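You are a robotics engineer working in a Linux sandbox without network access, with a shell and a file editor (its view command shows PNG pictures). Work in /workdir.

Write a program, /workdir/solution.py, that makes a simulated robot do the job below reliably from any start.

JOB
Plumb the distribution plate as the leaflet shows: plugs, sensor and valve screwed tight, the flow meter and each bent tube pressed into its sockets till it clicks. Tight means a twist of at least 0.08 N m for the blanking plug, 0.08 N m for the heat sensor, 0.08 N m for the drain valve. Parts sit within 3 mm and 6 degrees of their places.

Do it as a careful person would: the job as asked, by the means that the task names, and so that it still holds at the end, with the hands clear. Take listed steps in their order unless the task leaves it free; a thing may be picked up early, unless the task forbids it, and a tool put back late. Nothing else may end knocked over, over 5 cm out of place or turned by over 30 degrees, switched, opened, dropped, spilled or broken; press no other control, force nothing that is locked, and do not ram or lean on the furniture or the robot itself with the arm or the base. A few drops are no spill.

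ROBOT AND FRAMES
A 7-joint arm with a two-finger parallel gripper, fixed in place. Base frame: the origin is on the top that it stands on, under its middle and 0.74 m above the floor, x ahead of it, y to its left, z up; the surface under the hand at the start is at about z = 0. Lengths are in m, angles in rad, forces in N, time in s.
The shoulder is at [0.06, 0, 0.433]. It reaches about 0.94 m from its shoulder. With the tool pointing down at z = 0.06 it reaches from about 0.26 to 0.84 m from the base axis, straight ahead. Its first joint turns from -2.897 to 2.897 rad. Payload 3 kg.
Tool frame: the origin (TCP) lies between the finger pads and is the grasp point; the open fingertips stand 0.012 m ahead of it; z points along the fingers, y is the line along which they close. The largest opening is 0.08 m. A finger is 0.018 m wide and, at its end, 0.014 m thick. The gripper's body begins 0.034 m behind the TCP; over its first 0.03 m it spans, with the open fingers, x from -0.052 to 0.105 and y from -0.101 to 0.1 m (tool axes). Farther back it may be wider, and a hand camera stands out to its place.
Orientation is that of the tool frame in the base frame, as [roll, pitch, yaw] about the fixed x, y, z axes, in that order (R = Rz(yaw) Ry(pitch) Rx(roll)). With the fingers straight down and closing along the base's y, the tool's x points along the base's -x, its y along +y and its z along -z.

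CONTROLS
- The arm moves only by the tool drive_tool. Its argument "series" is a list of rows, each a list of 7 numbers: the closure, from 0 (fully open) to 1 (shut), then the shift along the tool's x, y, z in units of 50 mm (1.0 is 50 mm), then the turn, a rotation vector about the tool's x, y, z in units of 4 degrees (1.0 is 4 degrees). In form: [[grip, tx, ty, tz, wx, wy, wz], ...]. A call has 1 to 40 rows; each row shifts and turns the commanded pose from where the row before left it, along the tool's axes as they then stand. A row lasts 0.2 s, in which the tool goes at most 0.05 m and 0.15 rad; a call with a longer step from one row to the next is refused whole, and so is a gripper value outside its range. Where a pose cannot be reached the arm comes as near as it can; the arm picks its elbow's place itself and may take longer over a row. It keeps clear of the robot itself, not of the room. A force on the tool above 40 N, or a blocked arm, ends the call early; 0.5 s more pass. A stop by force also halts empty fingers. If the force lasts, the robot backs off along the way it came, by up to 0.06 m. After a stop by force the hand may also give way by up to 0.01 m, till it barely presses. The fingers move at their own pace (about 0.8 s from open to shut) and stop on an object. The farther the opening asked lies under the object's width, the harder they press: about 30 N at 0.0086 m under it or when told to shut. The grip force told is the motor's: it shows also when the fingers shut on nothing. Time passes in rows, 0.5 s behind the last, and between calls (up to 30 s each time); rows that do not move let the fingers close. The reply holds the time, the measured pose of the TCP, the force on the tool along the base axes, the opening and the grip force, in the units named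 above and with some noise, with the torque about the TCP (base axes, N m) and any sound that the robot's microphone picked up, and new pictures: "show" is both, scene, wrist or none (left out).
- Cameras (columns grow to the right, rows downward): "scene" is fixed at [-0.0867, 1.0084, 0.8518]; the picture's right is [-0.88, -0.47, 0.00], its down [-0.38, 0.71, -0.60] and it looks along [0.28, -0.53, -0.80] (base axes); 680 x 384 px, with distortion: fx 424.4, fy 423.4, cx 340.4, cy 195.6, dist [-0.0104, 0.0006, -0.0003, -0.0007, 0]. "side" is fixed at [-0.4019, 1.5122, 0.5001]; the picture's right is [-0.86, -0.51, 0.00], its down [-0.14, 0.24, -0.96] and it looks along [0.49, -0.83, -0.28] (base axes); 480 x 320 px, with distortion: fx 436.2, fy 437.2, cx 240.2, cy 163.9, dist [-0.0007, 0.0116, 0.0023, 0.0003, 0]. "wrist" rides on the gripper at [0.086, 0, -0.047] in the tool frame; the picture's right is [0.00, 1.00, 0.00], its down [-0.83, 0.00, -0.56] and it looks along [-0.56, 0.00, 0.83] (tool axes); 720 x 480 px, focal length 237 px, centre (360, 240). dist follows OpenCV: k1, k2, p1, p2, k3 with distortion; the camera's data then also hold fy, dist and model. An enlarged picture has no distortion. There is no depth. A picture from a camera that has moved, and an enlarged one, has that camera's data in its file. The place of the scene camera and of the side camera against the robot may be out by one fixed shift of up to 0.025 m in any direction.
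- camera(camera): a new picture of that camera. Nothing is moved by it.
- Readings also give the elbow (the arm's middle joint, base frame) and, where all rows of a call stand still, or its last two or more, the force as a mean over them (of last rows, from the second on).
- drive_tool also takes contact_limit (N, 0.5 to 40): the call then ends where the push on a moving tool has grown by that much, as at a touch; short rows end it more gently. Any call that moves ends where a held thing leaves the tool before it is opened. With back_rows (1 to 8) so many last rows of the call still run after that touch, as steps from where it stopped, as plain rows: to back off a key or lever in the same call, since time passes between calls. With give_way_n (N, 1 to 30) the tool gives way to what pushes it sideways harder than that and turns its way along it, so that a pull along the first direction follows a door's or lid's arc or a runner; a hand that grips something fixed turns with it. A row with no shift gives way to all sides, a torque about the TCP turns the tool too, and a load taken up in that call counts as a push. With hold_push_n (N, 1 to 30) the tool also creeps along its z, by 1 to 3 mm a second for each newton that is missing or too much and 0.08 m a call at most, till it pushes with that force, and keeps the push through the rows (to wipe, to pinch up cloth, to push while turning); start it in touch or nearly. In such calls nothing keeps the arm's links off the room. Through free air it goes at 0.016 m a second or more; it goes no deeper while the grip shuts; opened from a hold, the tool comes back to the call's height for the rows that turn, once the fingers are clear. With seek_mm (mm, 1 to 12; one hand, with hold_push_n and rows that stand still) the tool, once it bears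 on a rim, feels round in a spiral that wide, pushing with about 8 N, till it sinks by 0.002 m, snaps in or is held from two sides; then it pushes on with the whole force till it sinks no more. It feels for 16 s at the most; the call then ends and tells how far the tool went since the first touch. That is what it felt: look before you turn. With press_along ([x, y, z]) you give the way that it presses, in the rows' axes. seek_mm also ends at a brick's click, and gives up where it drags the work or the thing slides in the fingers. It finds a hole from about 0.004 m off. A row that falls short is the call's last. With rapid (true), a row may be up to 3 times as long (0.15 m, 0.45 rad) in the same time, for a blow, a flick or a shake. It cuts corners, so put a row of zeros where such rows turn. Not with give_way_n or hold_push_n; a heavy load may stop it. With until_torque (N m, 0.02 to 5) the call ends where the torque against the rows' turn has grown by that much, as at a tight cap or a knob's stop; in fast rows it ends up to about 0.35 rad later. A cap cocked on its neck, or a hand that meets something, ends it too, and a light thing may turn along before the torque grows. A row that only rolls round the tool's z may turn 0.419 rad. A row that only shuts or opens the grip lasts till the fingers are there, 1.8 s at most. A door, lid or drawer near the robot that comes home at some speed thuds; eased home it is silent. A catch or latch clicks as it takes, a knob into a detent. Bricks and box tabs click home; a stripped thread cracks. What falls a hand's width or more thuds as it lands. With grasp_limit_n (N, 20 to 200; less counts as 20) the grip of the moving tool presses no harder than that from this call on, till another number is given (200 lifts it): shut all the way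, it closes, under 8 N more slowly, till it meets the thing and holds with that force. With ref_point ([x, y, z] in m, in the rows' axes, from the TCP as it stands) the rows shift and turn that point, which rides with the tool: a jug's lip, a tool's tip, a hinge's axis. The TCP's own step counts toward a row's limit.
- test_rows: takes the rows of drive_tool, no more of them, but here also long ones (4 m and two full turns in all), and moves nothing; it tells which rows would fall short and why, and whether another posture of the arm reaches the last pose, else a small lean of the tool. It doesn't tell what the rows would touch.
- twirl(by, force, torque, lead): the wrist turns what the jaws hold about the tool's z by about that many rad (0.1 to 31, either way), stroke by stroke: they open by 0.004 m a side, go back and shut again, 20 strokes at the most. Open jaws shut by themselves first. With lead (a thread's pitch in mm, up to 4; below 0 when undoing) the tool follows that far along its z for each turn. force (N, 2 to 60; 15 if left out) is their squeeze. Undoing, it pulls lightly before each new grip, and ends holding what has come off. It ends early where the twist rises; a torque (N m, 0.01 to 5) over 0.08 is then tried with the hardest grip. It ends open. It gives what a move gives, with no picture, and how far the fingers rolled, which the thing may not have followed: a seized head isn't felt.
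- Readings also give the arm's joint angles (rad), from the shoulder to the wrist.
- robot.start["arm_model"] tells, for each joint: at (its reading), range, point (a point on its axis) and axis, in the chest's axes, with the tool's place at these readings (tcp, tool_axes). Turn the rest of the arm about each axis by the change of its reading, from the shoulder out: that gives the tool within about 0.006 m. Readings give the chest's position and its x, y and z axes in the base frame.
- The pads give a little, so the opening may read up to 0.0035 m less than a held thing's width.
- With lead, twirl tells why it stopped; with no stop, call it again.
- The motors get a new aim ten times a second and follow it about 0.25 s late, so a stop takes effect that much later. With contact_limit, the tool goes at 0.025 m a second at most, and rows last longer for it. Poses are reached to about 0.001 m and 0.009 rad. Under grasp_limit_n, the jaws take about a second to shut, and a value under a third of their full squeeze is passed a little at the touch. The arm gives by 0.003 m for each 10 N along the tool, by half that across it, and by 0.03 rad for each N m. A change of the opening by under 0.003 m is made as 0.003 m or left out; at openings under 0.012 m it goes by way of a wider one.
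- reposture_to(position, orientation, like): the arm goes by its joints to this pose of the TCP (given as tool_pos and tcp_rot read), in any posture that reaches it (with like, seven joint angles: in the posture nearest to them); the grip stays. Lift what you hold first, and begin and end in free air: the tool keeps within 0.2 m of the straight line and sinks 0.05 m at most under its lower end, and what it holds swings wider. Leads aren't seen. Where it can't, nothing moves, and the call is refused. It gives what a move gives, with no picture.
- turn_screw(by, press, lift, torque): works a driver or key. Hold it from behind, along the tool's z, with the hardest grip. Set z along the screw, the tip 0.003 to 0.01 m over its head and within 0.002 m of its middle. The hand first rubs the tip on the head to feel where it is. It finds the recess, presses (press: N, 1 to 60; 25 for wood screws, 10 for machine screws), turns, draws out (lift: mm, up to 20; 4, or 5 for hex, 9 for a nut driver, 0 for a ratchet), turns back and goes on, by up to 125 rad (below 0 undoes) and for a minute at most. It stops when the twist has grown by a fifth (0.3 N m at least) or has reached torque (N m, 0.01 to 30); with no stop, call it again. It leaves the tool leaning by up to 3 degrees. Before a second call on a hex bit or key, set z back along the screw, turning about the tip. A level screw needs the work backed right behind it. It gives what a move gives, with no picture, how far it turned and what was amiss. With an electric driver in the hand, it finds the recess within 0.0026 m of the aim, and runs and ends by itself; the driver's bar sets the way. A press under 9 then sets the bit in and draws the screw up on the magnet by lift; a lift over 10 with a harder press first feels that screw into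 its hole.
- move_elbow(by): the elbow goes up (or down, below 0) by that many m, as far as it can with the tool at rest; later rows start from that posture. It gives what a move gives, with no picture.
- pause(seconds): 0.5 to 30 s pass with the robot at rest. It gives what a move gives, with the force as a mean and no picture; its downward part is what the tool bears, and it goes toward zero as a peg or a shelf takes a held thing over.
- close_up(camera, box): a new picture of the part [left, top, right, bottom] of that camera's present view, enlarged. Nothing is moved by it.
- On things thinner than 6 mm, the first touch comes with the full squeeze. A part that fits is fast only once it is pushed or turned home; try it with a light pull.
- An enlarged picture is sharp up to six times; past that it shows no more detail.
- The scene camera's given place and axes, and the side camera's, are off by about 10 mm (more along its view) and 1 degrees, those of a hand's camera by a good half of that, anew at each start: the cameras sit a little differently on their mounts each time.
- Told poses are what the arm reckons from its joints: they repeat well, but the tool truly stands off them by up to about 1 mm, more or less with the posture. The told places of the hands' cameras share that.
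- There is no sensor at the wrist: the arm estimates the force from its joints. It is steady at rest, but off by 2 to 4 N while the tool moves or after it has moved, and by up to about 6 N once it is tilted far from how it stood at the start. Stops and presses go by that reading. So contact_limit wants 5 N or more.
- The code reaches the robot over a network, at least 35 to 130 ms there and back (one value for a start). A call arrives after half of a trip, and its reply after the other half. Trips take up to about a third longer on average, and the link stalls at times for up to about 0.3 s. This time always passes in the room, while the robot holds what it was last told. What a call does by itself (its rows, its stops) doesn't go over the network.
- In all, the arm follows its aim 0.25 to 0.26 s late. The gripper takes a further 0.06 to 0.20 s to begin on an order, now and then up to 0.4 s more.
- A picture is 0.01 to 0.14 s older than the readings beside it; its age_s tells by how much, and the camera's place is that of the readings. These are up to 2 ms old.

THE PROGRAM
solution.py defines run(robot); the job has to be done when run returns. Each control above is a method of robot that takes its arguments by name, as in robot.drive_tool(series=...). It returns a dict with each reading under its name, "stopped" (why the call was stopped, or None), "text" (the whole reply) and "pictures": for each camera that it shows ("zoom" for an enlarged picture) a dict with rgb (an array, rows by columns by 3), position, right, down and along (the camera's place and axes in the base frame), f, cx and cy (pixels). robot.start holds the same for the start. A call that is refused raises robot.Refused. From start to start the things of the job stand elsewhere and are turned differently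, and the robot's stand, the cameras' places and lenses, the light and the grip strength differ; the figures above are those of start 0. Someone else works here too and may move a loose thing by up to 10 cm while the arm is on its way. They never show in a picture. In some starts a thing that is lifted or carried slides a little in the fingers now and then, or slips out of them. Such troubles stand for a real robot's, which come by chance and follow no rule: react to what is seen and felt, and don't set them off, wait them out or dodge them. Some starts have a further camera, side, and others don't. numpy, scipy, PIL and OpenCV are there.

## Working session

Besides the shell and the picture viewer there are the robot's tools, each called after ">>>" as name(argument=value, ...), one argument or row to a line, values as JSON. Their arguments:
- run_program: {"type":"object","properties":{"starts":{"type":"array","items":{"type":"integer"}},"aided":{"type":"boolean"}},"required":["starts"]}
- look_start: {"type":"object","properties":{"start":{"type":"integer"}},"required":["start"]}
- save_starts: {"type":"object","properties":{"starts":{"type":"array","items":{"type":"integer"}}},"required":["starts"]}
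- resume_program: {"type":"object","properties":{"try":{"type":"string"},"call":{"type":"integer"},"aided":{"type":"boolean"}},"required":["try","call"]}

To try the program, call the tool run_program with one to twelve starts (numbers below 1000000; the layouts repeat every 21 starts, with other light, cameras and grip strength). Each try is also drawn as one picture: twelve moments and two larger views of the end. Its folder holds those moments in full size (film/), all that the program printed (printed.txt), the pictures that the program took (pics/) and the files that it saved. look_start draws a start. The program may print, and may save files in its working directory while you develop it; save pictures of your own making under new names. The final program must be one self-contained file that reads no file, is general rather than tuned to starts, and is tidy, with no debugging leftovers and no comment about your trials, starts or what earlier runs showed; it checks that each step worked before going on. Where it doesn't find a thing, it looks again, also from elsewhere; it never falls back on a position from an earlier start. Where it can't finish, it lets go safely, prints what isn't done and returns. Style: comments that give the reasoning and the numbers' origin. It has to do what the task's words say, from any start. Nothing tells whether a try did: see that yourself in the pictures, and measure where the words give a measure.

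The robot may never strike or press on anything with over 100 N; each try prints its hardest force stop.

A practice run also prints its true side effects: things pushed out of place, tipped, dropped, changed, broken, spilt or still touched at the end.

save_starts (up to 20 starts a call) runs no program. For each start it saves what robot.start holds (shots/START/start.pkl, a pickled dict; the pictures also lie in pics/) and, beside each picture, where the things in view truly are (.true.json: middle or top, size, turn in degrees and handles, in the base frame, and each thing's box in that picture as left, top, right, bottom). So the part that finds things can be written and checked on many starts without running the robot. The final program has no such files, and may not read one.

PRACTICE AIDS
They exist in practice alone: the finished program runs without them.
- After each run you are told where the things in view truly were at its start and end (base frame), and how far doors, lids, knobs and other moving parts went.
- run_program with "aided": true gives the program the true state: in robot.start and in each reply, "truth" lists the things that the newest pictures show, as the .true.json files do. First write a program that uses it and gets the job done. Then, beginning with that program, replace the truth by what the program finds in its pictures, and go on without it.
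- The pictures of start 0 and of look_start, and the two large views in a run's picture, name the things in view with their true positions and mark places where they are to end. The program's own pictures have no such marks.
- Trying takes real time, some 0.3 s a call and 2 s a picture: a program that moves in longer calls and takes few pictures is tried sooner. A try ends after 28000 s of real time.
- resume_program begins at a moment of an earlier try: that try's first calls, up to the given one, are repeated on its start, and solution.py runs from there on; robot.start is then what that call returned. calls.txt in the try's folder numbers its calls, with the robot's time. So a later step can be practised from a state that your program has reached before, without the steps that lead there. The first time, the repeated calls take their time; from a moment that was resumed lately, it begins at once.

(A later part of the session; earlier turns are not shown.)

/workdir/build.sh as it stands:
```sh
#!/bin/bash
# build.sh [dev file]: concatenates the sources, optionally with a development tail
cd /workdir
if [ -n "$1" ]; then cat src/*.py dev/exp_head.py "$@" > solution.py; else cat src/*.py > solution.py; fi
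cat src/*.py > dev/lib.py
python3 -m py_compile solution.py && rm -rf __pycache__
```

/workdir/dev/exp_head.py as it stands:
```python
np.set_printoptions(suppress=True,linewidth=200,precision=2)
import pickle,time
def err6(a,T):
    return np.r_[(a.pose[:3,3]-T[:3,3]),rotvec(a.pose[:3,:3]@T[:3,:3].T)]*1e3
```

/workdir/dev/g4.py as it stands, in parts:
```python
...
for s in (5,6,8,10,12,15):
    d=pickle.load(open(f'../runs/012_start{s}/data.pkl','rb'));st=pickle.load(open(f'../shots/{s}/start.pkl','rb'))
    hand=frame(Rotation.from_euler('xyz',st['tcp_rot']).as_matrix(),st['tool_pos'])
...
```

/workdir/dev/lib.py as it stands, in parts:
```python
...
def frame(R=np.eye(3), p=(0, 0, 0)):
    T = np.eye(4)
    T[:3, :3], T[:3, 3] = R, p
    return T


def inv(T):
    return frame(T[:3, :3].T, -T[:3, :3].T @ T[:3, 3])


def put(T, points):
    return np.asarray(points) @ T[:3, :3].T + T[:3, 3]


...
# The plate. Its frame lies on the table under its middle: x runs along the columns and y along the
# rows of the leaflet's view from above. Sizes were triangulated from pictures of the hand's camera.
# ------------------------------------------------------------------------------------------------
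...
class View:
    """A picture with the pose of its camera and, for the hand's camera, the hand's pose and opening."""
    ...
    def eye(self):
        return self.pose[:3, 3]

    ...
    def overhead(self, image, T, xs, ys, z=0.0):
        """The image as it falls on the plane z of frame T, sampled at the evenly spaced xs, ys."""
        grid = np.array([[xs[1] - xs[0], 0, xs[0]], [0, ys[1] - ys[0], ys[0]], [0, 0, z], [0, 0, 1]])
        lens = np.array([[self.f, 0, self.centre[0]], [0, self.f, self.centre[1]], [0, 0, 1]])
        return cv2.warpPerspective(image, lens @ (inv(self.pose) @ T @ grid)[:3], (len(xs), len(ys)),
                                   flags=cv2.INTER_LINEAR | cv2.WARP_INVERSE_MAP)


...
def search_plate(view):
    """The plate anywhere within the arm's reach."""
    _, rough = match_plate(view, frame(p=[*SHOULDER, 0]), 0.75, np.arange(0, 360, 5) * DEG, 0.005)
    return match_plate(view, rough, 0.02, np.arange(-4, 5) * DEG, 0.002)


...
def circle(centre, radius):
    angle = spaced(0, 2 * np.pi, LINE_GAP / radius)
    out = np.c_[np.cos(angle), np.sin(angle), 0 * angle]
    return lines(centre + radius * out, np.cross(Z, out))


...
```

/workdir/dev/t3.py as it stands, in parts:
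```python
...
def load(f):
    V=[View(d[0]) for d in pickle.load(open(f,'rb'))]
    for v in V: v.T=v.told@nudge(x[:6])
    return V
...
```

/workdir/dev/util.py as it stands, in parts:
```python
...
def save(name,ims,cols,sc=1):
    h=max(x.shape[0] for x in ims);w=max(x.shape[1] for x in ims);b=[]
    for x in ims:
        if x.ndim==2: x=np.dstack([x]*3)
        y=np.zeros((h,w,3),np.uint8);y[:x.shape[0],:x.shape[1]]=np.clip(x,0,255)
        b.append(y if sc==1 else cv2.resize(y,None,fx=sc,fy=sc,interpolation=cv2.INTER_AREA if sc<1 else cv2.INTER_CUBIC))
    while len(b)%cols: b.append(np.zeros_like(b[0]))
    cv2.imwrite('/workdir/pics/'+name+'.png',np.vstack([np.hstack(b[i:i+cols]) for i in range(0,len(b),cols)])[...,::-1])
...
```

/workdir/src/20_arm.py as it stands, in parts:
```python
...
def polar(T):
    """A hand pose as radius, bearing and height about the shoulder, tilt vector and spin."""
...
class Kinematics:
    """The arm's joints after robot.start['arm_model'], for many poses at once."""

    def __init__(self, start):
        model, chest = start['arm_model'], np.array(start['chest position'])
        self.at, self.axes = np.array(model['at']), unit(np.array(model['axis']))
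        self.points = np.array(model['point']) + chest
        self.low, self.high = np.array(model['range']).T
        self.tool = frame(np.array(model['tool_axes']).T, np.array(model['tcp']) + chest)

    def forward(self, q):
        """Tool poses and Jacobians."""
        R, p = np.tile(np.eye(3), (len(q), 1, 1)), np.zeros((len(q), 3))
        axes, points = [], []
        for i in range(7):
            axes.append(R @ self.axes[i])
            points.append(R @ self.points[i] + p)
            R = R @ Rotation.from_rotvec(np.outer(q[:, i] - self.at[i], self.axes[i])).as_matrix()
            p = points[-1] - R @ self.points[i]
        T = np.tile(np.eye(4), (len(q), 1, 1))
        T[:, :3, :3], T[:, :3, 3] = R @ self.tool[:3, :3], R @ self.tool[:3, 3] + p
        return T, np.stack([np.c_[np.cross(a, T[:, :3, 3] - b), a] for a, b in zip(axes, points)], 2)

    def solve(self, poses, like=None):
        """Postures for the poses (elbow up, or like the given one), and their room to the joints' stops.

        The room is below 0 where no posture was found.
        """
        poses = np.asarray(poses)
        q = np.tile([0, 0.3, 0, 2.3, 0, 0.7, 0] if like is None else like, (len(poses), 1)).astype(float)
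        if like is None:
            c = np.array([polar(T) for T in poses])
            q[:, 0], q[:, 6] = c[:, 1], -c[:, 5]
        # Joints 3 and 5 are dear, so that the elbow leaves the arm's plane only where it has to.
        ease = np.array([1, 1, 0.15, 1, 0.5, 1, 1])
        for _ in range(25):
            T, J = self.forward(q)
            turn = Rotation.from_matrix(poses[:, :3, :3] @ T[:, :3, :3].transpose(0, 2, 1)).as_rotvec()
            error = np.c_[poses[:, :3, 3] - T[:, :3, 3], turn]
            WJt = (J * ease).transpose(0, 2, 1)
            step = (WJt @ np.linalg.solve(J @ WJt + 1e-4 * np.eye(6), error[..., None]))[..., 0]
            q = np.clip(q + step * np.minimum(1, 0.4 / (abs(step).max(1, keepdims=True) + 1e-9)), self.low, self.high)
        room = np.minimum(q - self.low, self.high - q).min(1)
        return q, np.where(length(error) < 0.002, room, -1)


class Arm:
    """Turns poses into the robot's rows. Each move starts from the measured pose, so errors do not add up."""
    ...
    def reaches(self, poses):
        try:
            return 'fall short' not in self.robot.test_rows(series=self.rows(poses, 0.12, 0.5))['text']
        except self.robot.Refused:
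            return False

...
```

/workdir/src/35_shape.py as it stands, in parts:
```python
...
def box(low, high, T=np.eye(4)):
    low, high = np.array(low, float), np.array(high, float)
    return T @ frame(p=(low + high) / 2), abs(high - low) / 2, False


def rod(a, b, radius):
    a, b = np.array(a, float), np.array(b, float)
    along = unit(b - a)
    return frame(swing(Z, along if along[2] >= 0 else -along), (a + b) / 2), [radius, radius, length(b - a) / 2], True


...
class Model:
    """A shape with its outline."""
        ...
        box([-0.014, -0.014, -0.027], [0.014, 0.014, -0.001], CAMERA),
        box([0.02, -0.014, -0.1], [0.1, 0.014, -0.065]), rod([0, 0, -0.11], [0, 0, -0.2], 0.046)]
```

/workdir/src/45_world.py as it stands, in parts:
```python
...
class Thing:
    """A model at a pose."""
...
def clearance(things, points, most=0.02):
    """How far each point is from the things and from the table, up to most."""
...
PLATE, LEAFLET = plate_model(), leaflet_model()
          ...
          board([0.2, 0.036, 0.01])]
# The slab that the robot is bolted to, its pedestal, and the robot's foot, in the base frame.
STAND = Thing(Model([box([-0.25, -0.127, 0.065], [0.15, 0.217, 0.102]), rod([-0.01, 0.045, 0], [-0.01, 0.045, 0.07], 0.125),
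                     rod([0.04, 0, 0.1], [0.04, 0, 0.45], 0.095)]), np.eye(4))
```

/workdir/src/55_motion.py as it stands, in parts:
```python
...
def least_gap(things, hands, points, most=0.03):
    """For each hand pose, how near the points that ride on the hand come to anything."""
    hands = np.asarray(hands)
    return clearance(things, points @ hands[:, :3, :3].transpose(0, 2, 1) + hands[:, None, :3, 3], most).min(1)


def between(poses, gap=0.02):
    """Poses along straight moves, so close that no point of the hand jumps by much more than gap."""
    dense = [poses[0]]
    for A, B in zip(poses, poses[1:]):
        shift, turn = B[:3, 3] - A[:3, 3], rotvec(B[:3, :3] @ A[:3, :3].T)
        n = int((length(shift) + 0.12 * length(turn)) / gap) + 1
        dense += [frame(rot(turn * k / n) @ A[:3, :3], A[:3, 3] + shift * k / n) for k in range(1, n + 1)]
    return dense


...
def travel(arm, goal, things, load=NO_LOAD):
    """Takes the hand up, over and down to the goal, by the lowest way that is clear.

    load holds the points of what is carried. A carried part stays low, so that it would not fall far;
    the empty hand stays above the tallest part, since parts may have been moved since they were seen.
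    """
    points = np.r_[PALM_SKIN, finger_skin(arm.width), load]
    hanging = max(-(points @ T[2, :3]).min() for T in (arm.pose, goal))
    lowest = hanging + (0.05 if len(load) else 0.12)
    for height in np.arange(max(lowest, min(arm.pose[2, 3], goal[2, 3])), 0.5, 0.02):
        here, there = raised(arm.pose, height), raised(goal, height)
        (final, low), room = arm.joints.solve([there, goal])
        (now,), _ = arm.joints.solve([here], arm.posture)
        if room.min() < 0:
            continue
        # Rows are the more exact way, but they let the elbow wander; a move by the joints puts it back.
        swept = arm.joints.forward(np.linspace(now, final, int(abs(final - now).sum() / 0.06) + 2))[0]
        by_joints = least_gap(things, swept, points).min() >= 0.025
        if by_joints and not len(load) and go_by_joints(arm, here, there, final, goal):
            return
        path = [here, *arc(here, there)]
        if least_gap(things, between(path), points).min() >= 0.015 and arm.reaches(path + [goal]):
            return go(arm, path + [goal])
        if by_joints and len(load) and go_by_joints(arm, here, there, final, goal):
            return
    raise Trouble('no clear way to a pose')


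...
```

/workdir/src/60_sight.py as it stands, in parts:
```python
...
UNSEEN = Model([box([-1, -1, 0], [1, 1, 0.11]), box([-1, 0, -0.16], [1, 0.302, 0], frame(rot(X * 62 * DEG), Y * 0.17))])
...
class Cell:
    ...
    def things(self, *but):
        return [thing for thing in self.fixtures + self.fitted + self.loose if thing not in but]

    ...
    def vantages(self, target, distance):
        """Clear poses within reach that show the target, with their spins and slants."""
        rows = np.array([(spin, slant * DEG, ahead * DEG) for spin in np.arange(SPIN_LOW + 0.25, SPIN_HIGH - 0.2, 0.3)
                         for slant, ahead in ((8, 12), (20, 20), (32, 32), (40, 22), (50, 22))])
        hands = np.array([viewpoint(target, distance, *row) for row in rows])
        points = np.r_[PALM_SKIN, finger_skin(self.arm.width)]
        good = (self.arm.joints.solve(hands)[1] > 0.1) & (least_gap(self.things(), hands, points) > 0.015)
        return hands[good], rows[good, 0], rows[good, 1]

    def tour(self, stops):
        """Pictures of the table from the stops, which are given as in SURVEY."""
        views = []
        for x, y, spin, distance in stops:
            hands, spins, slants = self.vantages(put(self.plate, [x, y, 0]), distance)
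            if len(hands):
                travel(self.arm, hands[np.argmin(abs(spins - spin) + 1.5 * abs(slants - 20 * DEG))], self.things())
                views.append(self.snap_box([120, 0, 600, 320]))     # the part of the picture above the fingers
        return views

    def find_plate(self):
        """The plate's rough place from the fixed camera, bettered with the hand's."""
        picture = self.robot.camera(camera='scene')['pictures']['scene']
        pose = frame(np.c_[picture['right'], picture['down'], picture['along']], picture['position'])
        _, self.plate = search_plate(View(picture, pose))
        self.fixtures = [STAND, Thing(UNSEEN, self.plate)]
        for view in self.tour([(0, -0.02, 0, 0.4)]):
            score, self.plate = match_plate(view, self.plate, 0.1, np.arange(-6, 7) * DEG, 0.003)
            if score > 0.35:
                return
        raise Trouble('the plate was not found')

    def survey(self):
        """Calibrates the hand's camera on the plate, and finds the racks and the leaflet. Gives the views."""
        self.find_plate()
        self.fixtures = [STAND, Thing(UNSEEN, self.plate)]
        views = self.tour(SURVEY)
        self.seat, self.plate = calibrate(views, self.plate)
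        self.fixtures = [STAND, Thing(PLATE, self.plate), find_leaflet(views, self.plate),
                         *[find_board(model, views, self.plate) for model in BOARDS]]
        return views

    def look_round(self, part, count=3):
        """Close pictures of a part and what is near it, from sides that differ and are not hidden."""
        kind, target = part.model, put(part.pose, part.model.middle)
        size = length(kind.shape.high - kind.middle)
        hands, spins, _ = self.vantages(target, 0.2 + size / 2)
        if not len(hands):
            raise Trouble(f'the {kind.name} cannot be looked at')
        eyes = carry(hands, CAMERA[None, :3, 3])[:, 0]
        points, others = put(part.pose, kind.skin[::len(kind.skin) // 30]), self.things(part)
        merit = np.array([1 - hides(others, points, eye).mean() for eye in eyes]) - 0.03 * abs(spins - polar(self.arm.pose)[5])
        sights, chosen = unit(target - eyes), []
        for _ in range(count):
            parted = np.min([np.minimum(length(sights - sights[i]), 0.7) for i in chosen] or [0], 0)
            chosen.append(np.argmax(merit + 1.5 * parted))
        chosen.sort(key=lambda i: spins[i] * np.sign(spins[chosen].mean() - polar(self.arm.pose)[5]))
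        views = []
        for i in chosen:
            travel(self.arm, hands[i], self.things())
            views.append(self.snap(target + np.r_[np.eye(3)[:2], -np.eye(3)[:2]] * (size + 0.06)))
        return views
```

View /workdir/runs/016_start6/film.png

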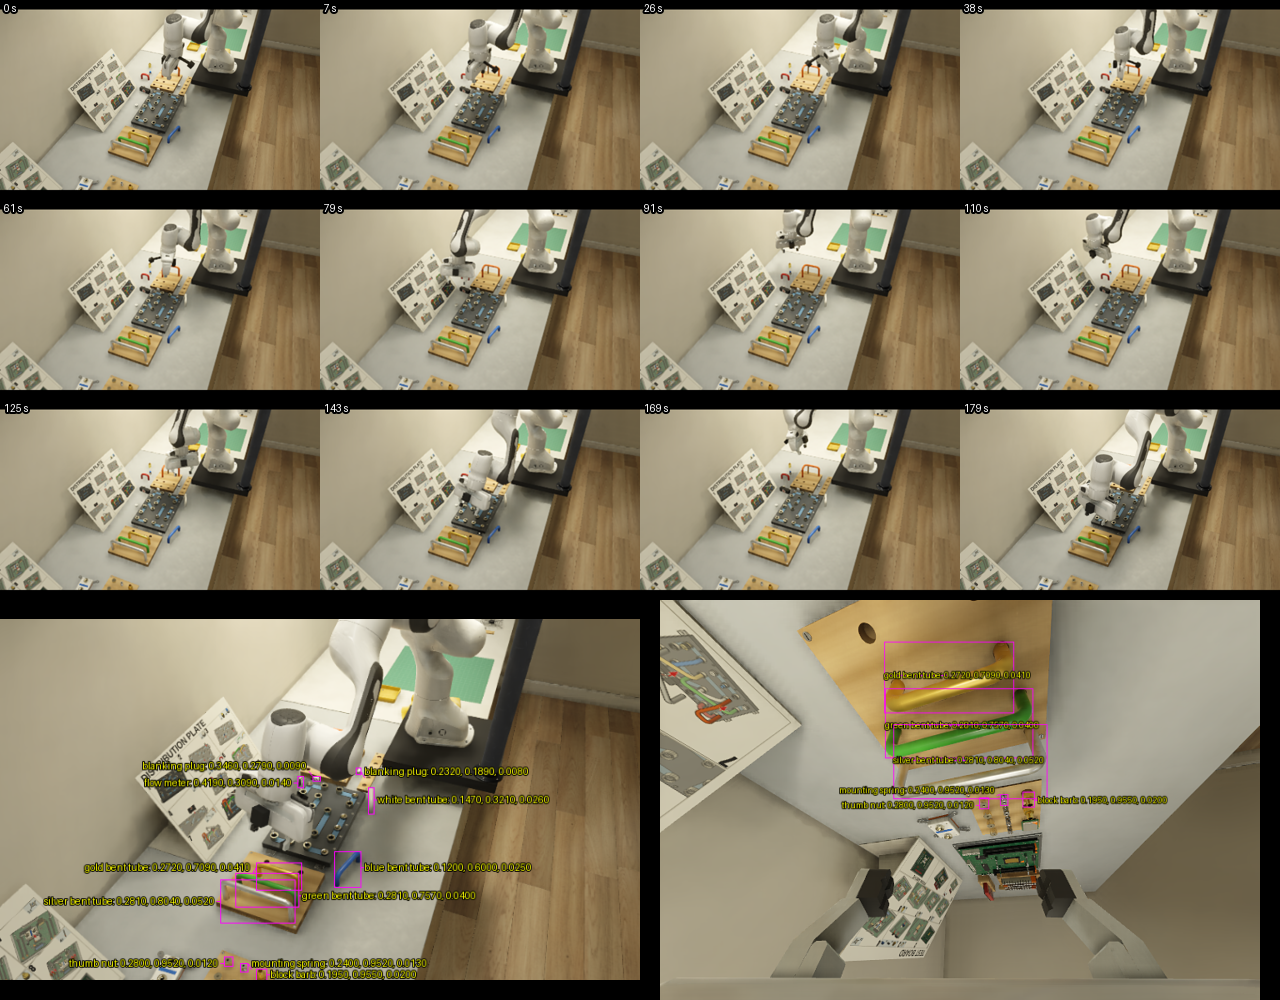

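```bash
cd /workdir; cat > dev/r1.py <<'EOF'
def run(robot):
    a=Arm(robot);print(robot.start['text'][:1500]);print(polar(a.pose))
    robot.camera(camera='scene');robot.camera(camera='wrist')
    try: robot.camera(camera='side')
    except Exception as e: print(e)
EOF
./build.sh dev/r1.py
```

```text
(no output)
```

>>> resume_program(
  try="016_start6",
  call=67,
)

```text
start 6: the program ran to its end; ended at 99 s after 3 calls; force stops 0; side effects: none; picture: runs/017_start6/film.png
truly, at the start (base frame, m): blanking plug middle [0.232, 0.189, 0.008], turned 73.0 degrees; blanking plug middle [0.346, 0.279, 0.009], turned 179.0 degrees; blanking plug middle [0.41, 0.463, 0.008], turned 42.0 degrees; heat sensor middle [0.465, 0.131, 0.014], turned 106.0 degrees; drain valve middle [0.503, 0.053, 0.019], turned -53.0 degrees; flow meter middle [0.419, 0.309, 0.014], turned 170.0 degrees; red bent tube middle [0.476, 0.194, 0.025], turned 4.0 degrees; white bent tube middle [0.147, 0.321, 0.026], turned 63.0 degrees; blue bent tube middle [0.12, 0.6, 0.025], turned 166.0 degrees; gold bent tube middle [0.272, 0.709, 0.041], turned -27.0 degrees; green bent tube middle [0.281, 0.757, 0.04], turned -18.0 degrees; orange bent tube middle [0.316, 0.124, 0.051], turned -90.0 degrees; silver bent tube middle [0.281, 0.804, 0.052], turned 34.0 degrees; leaflet middle [0.582, 0.509, 0.133], turned -90.0 degrees
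truly, at the end (base frame, m): blanking plug middle [0.232, 0.189, 0.008], turned 73.0 degrees; blanking plug middle [0.346, 0.279, 0.009], turned 179.0 degrees; blanking plug middle [0.41, 0.463, 0.008], turned 42.0 degrees; heat sensor middle [0.465, 0.131, 0.014], turned 106.0 degrees; drain valve middle [0.503, 0.053, 0.019], turned -53.0 degrees; flow meter middle [0.419, 0.309, 0.014], turned 170.0 degrees; red bent tube middle [0.476, 0.194, 0.025], turned 4.0 degrees; white bent tube middle [0.147, 0.321, 0.026], turned 63.0 degrees; blue bent tube middle [0.12, 0.6, 0.025], turned 166.0 degrees; gold bent tube middle [0.272, 0.709, 0.041], turned -27.0 degrees; green bent tube middle [0.281, 0.757, 0.04], turned -18.0 degrees; orange bent tube middle [0.316, 0.124, 0.051], turned -90.0 degrees; silver bent tube middle [0.281, 0.804, 0.052], turned 34.0 degrees
t: 98.4
tool_pos: [0.5563, 0.0395, 0.1529]
tcp_rot: [3.14, 0.436, -0.213]
ft_force: [-0.3, 0.9, 0.5]
ft_torque: [-0.09, 0.11, 0.17]
grip_width: 0.0801
gripper_force: 0.0
joint angles: [0.04, 0.538, 0.007, 2.058, 0.124, 0.976, -2.974]
elbow: [0.2918, 0.01, 0.6618]
joints allow a turn about the tool's z of: [5.585, -1.396]
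the wrist leant on something, up to 23 N
chest position: [0.0001, -0.0, 0.4329]
chest axes: [[1.0, 0.0, 0.0001], [0.0, 1.0, 0.0], [-0.0001, 0.0, 1.0]]
hardest press of base, trunk or arm so far: 50 N
stops so far: 2
stopped in row 14: the arm was blocked (hand on something outside); the commanded pose is now the measured one
[0.5  0.08 0.15 0.12 0.42 2.85]
```

```bash
cd /workdir; ls runs/017_start6/pics; python3 - <<'EOF'
import cv2,glob,numpy as np
f=sorted(glob.glob('runs/017_start6/pics/*.png'))
ims=[cv2.imread(x) for x in f[-3:]]
print(f)
ims=[cv2.resize(i,(960,int(960*i.shape[0]/i.shape[1]))) for i in ims]
cv2.imwrite('pics/a.png',np.vstack(ims))
EOF
```

```text
083_scene.json
083_scene.png
084_wrist.json
084_wrist.png
085_side.json
085_side.png
['runs/017_start6/pics/083_scene.png', 'runs/017_start6/pics/084_wrist.png', 'runs/017_start6/pics/085_side.png']
```

View /workdir/pics/a.png

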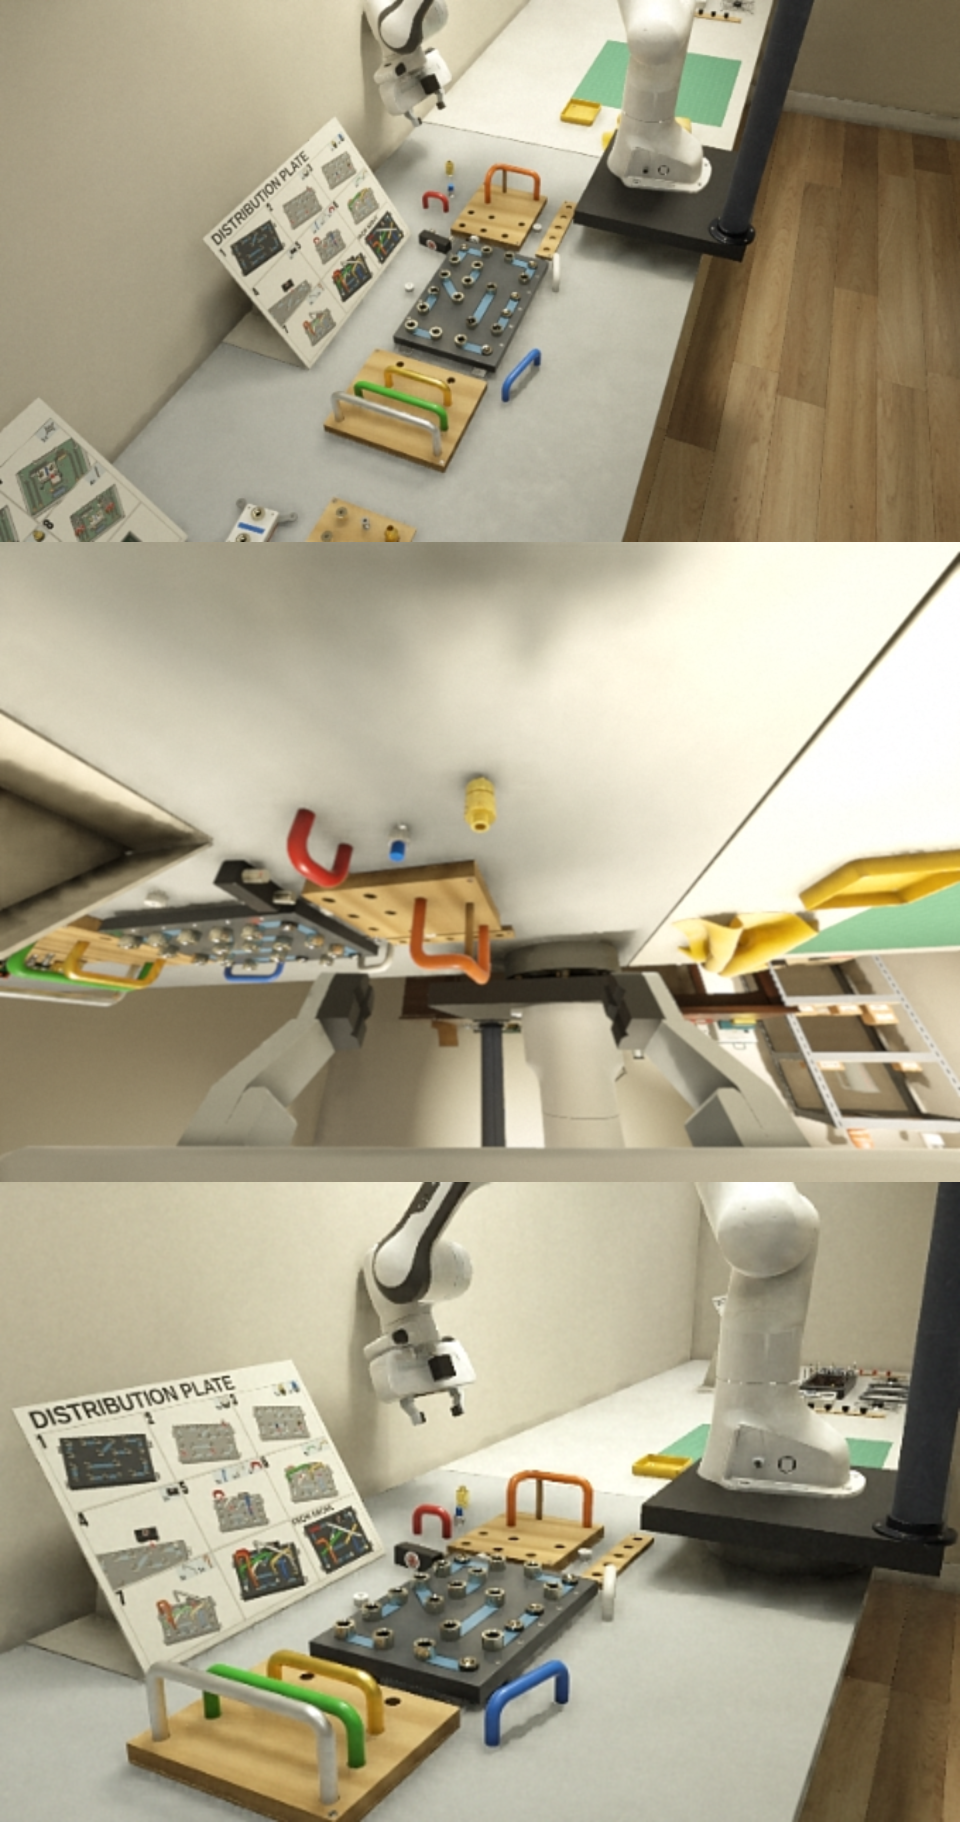

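```bash
cd /workdir/dev; cat > w1.py <<'EOF'
from util import *
ims=[]
for s in range(21):
    st=pickle.load(open(f'../shots/{s}/start.pkl','rb'));p=st['pictures']['scene']
    v=View(p,frame(np.c_[p['right'],p['down'],p['along']],p['position']));sc,pl=search_plate(v)
    xs,ys=np.arange(-.7,.8,.005),np.arange(.7,-.55,-.005)
    im=v.overhead(v.rgb,pl,xs,ys).copy()
    for y in (.4,.5,-.3,-.4): im[int((.7-y)/.005),::4]=(255,0,0)
    sh=put(inv(pl),[.06,0,0]);cv2.circle(im,(int((sh[0]+.7)/.005),int((.7-sh[1])/.005)),3,(0,0,255),-1)
    cv2.putText(im,'%d %.2f'%(s,sc),(2,14),0,.5,(255,255,0),1);ims.append(im)
save('a',ims,6)
m=st['arm_model'];print(np.array(m['point'])+st['chest position'],m['tcp'],m['range'],m['at'])
EOF
python3 w1.py
```

```text
[[ 0.06  0.    0.43]
 [ 0.06  0.    0.43]
 [-0.02 -0.01  0.74]
 [ 0.06  0.    0.76]
 [ 0.4   0.03  0.56]
 [ 0.4   0.03  0.56]
 [ 0.48  0.04  0.46]] [0.4835, 0.0406, -0.0766] [[-2.86234, 2.86234], [-1.72788, 1.72788], [-2.86234, 2.86234], [0.10472, 3.03687], [-2.86234, 2.86234], [-0.57596, 3.12414], [-3.64774, 2.07694]] [0.06178, -0.26407, 0.03386, 2.56965, 0.01187, 0.83566, 0.08657]
```

View /workdir/pics/a.png

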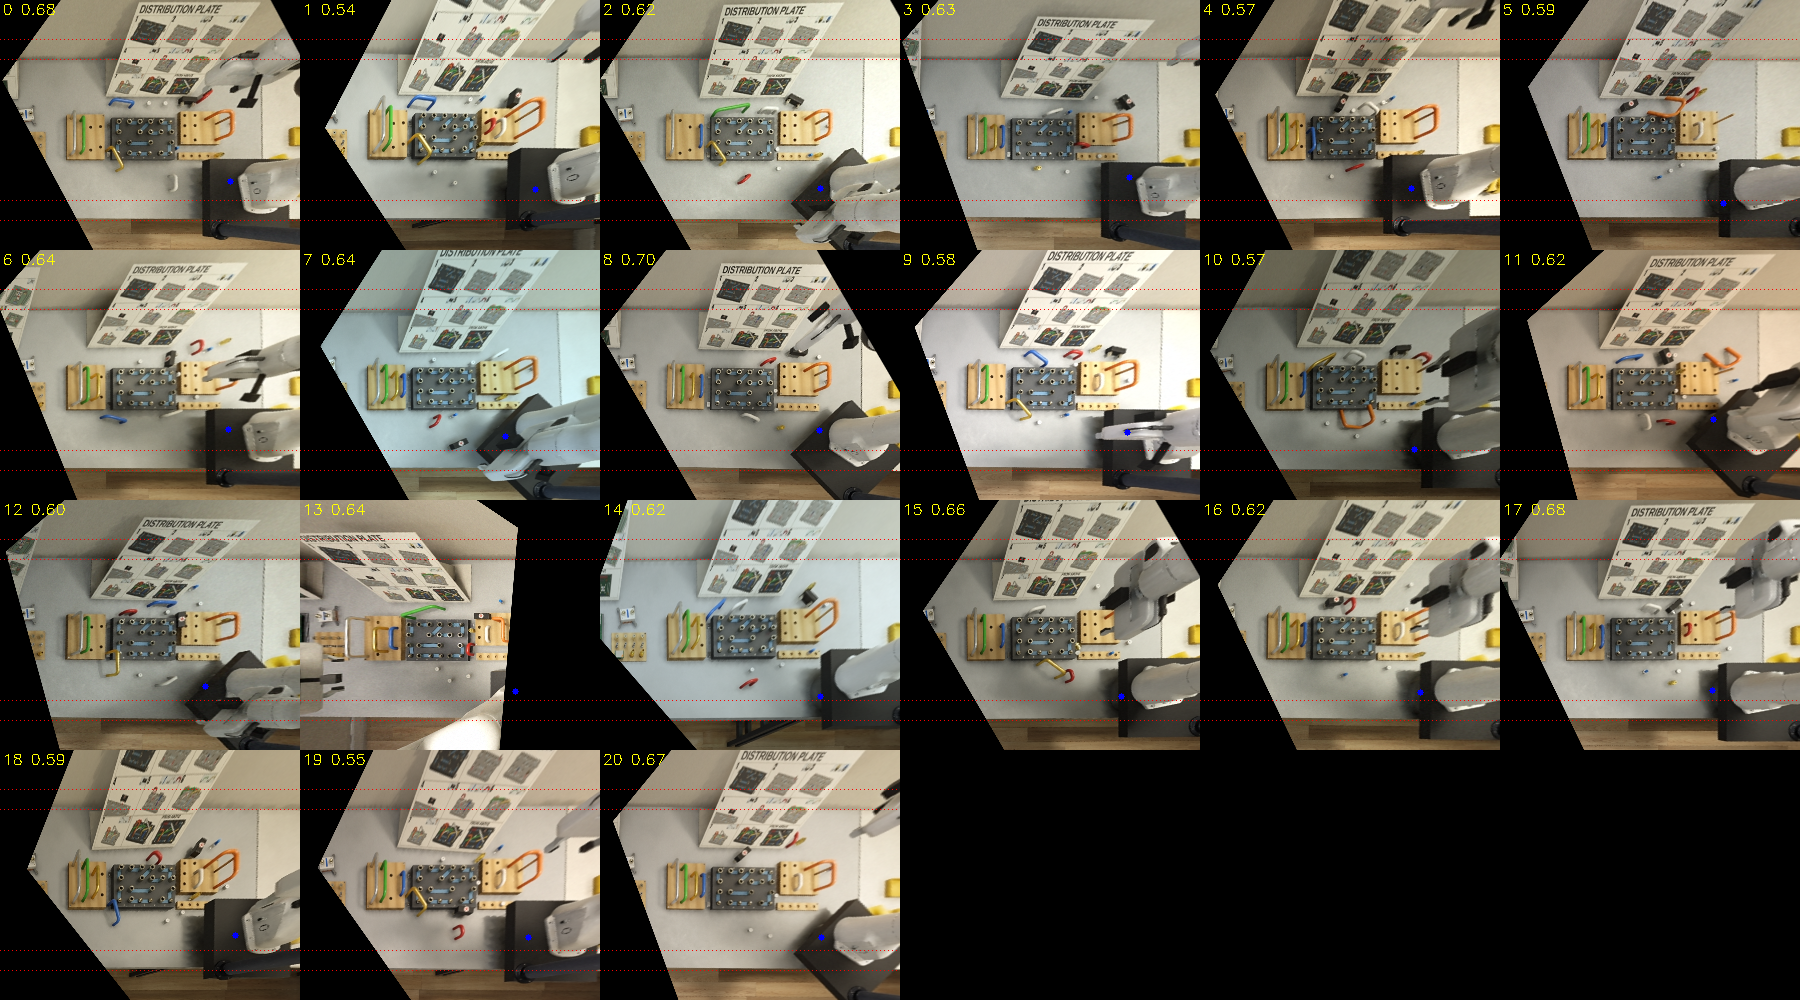

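```bash
cd /workdir/dev; cat > w2.py <<'EOF'
from util import *
ims=[]
for s in (0,2,5,7,8,10,11,12,13,14,20,34):
    st=pickle.load(open(f'../shots/{s}/start.pkl','rb'));p=st['pictures']['scene']
    v=View(p,frame(np.c_[p['right'],p['down'],p['along']],p['position']))
    xs,ys=np.arange(-.45,.4,.002),np.arange(.45,-.35,-.002)
    im=v.overhead(v.rgb,np.eye(4),xs,ys,.102).copy()
    for y in np.arange(-.3,.41,.1): im[int((.45-y)/.002),::4]=(255,0,0)
    for x in np.arange(-.4,.31,.1): im[::4,int((x+.45)/.002)]=(255,0,0)
    cv2.circle(im,(int((.45)/.002),int((.45)/.002)),3,(0,0,255),-1)
    cv2.putText(im,'%d'%(s),(2,14),0,.5,(255,255,0),1);ims.append(im)
save('a',ims,4)
EOF
python3 w2.py
```

```text
(no output)
```

View /workdir/pics/a.png

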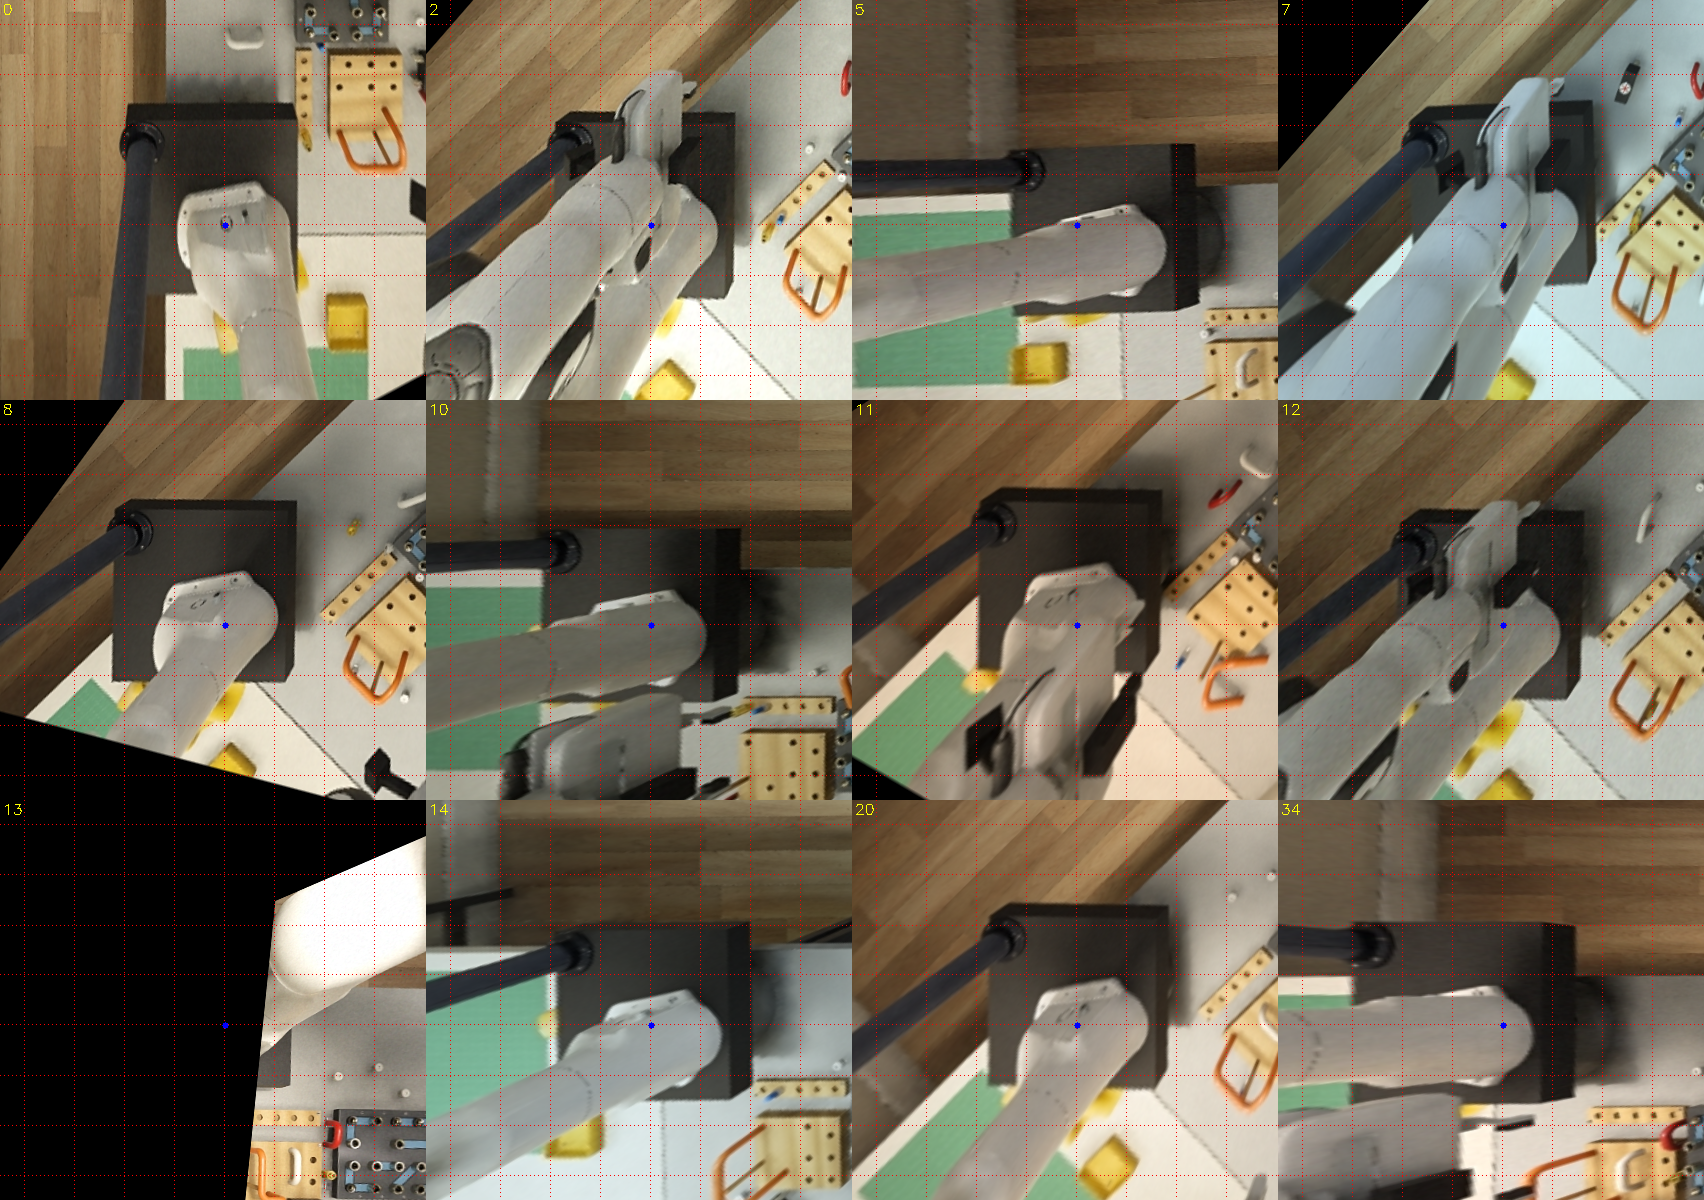

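```bash
cd /workdir; python3 - <<'EOF'
def sub(f,a,b):
    s=open(f).read();assert a in s,(f,a);open(f,'w').write(s.replace(a,b))
sub('src/20_arm.py','"""Tool poses and Jacobians."""','"""Tool poses, Jacobians, and the middles of wrist and forearm."""')
sub('src/20_arm.py','''        return T, np.stack([np.c_[np.cross(a, T[:, :3, 3] - b), a] for a, b in zip(axes, points)], 2)''',
'''        J = np.stack([np.c_[np.cross(a, T[:, :3, 3] - b), a] for a, b in zip(axes, points)], 2)
        return T, J, np.stack([points[4], 0.7 * points[4] + 0.3 * points[3]], 1)''')
sub('src/20_arm.py','T, J = self.forward(q)','T, J, _ = self.forward(q)')
sub('src/35_shape.py','rod([0, 0, -0.11], [0, 0, -0.2], 0.046)]','rod([0, 0, -0.11], [0, 0, -0.16], 0.046),\n        rod([0, 0, -0.16], [0, 0, -0.3], 0.058)]')
sub('src/45_world.py','''# The slab that the robot is bolted to, its pedestal, and the robot's foot, in the base frame.''','''# The bench ends at a wall, 0.41 m behind the plate's middle.
WALL = Model([box([-2, 0.41, 0], [2, 1, 2])])
# The slab that the robot is bolted to, its pedestal, the robot's foot and its mast, in the base frame.''')
sub('src/45_world.py','''rod([0.04, 0, 0.1], [0.04, 0, 0.45], 0.095)]), np.eye(4))''','''rod([0.04, 0, 0.1], [0.04, 0, 0.3], 0.095), rod([-0.2, 0.16, 0.1], [-0.2, 0.16, 1], 0.07)]), np.eye(4))''')
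sub('src/55_motion.py','''def between(poses''','''def wrist_clear(arm, things, postures):
    """Whether wrist and forearm, which reach up to 0.1 m from their middles, touch nothing."""
    return clearance(things, arm.joints.forward(postures)[2], 0.11).min(1) > 0.1


def room_at(arm, things, hands):
    """The joints' room at each pose of the hand; below 0 where the arm cannot be."""
    postures, room = arm.joints.solve(hands)
    return np.where(wrist_clear(arm, things, postures), room, -1)


def between(poses''')
sub('src/55_motion.py','''        swept = arm.joints.forward(np.linspace(now, final, int(abs(final - now).sum() / 0.06) + 2))[0]
        by_joints = least_gap(things, swept, points).min() >= 0.025
''','''        swept = np.linspace(now, final, int(abs(final - now).sum() / 0.06) + 2)
        by_joints = (least_gap(things, arm.joints.forward(swept)[0], points).min() >= 0.025 and
                     wrist_clear(arm, things, swept).all())
''')
sub('src/55_motion.py','''        if least_gap(things, between(path), points).min() >= 0.015 and arm.reaches(path + [goal]):
''','''        if (least_gap(things, between(path), points).min() >= 0.015 and room_at(arm, things, between(path, 0.06)).min() >= 0
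                and arm.reaches(path + [goal])):
''')
sub('src/55_motion.py','(final, low), room','(final, _), room')
sub('src/60_sight.py','(self.arm.joints.solve(hands)[1] > 0.1)','(room_at(self.arm, self.things(), hands) > 0.1)')
sub('src/60_sight.py','[STAND, Thing(UNSEEN, self.plate)]','[STAND, Thing(WALL, self.plate), Thing(UNSEEN, self.plate)]')
sub('src/60_sight.py','[STAND, Thing(PLATE, self.plate), find','[STAND, Thing(WALL, self.plate), Thing(PLATE, self.plate), find')
sub('src/60_sight.py','''        chosen.sort(key=lambda i: spins[i] * np.sign(spins[chosen].mean() - polar(self.arm.pose)[5]))
        views = []
        for i in chosen:''','''        views = []
        for i in sorted(chosen, key=lambda i: spins[i], reverse=bool(spins[chosen].mean() < polar(self.arm.pose)[5])):''')
EOF
./build.sh dev/d1.py
```

```text
(no output)
```

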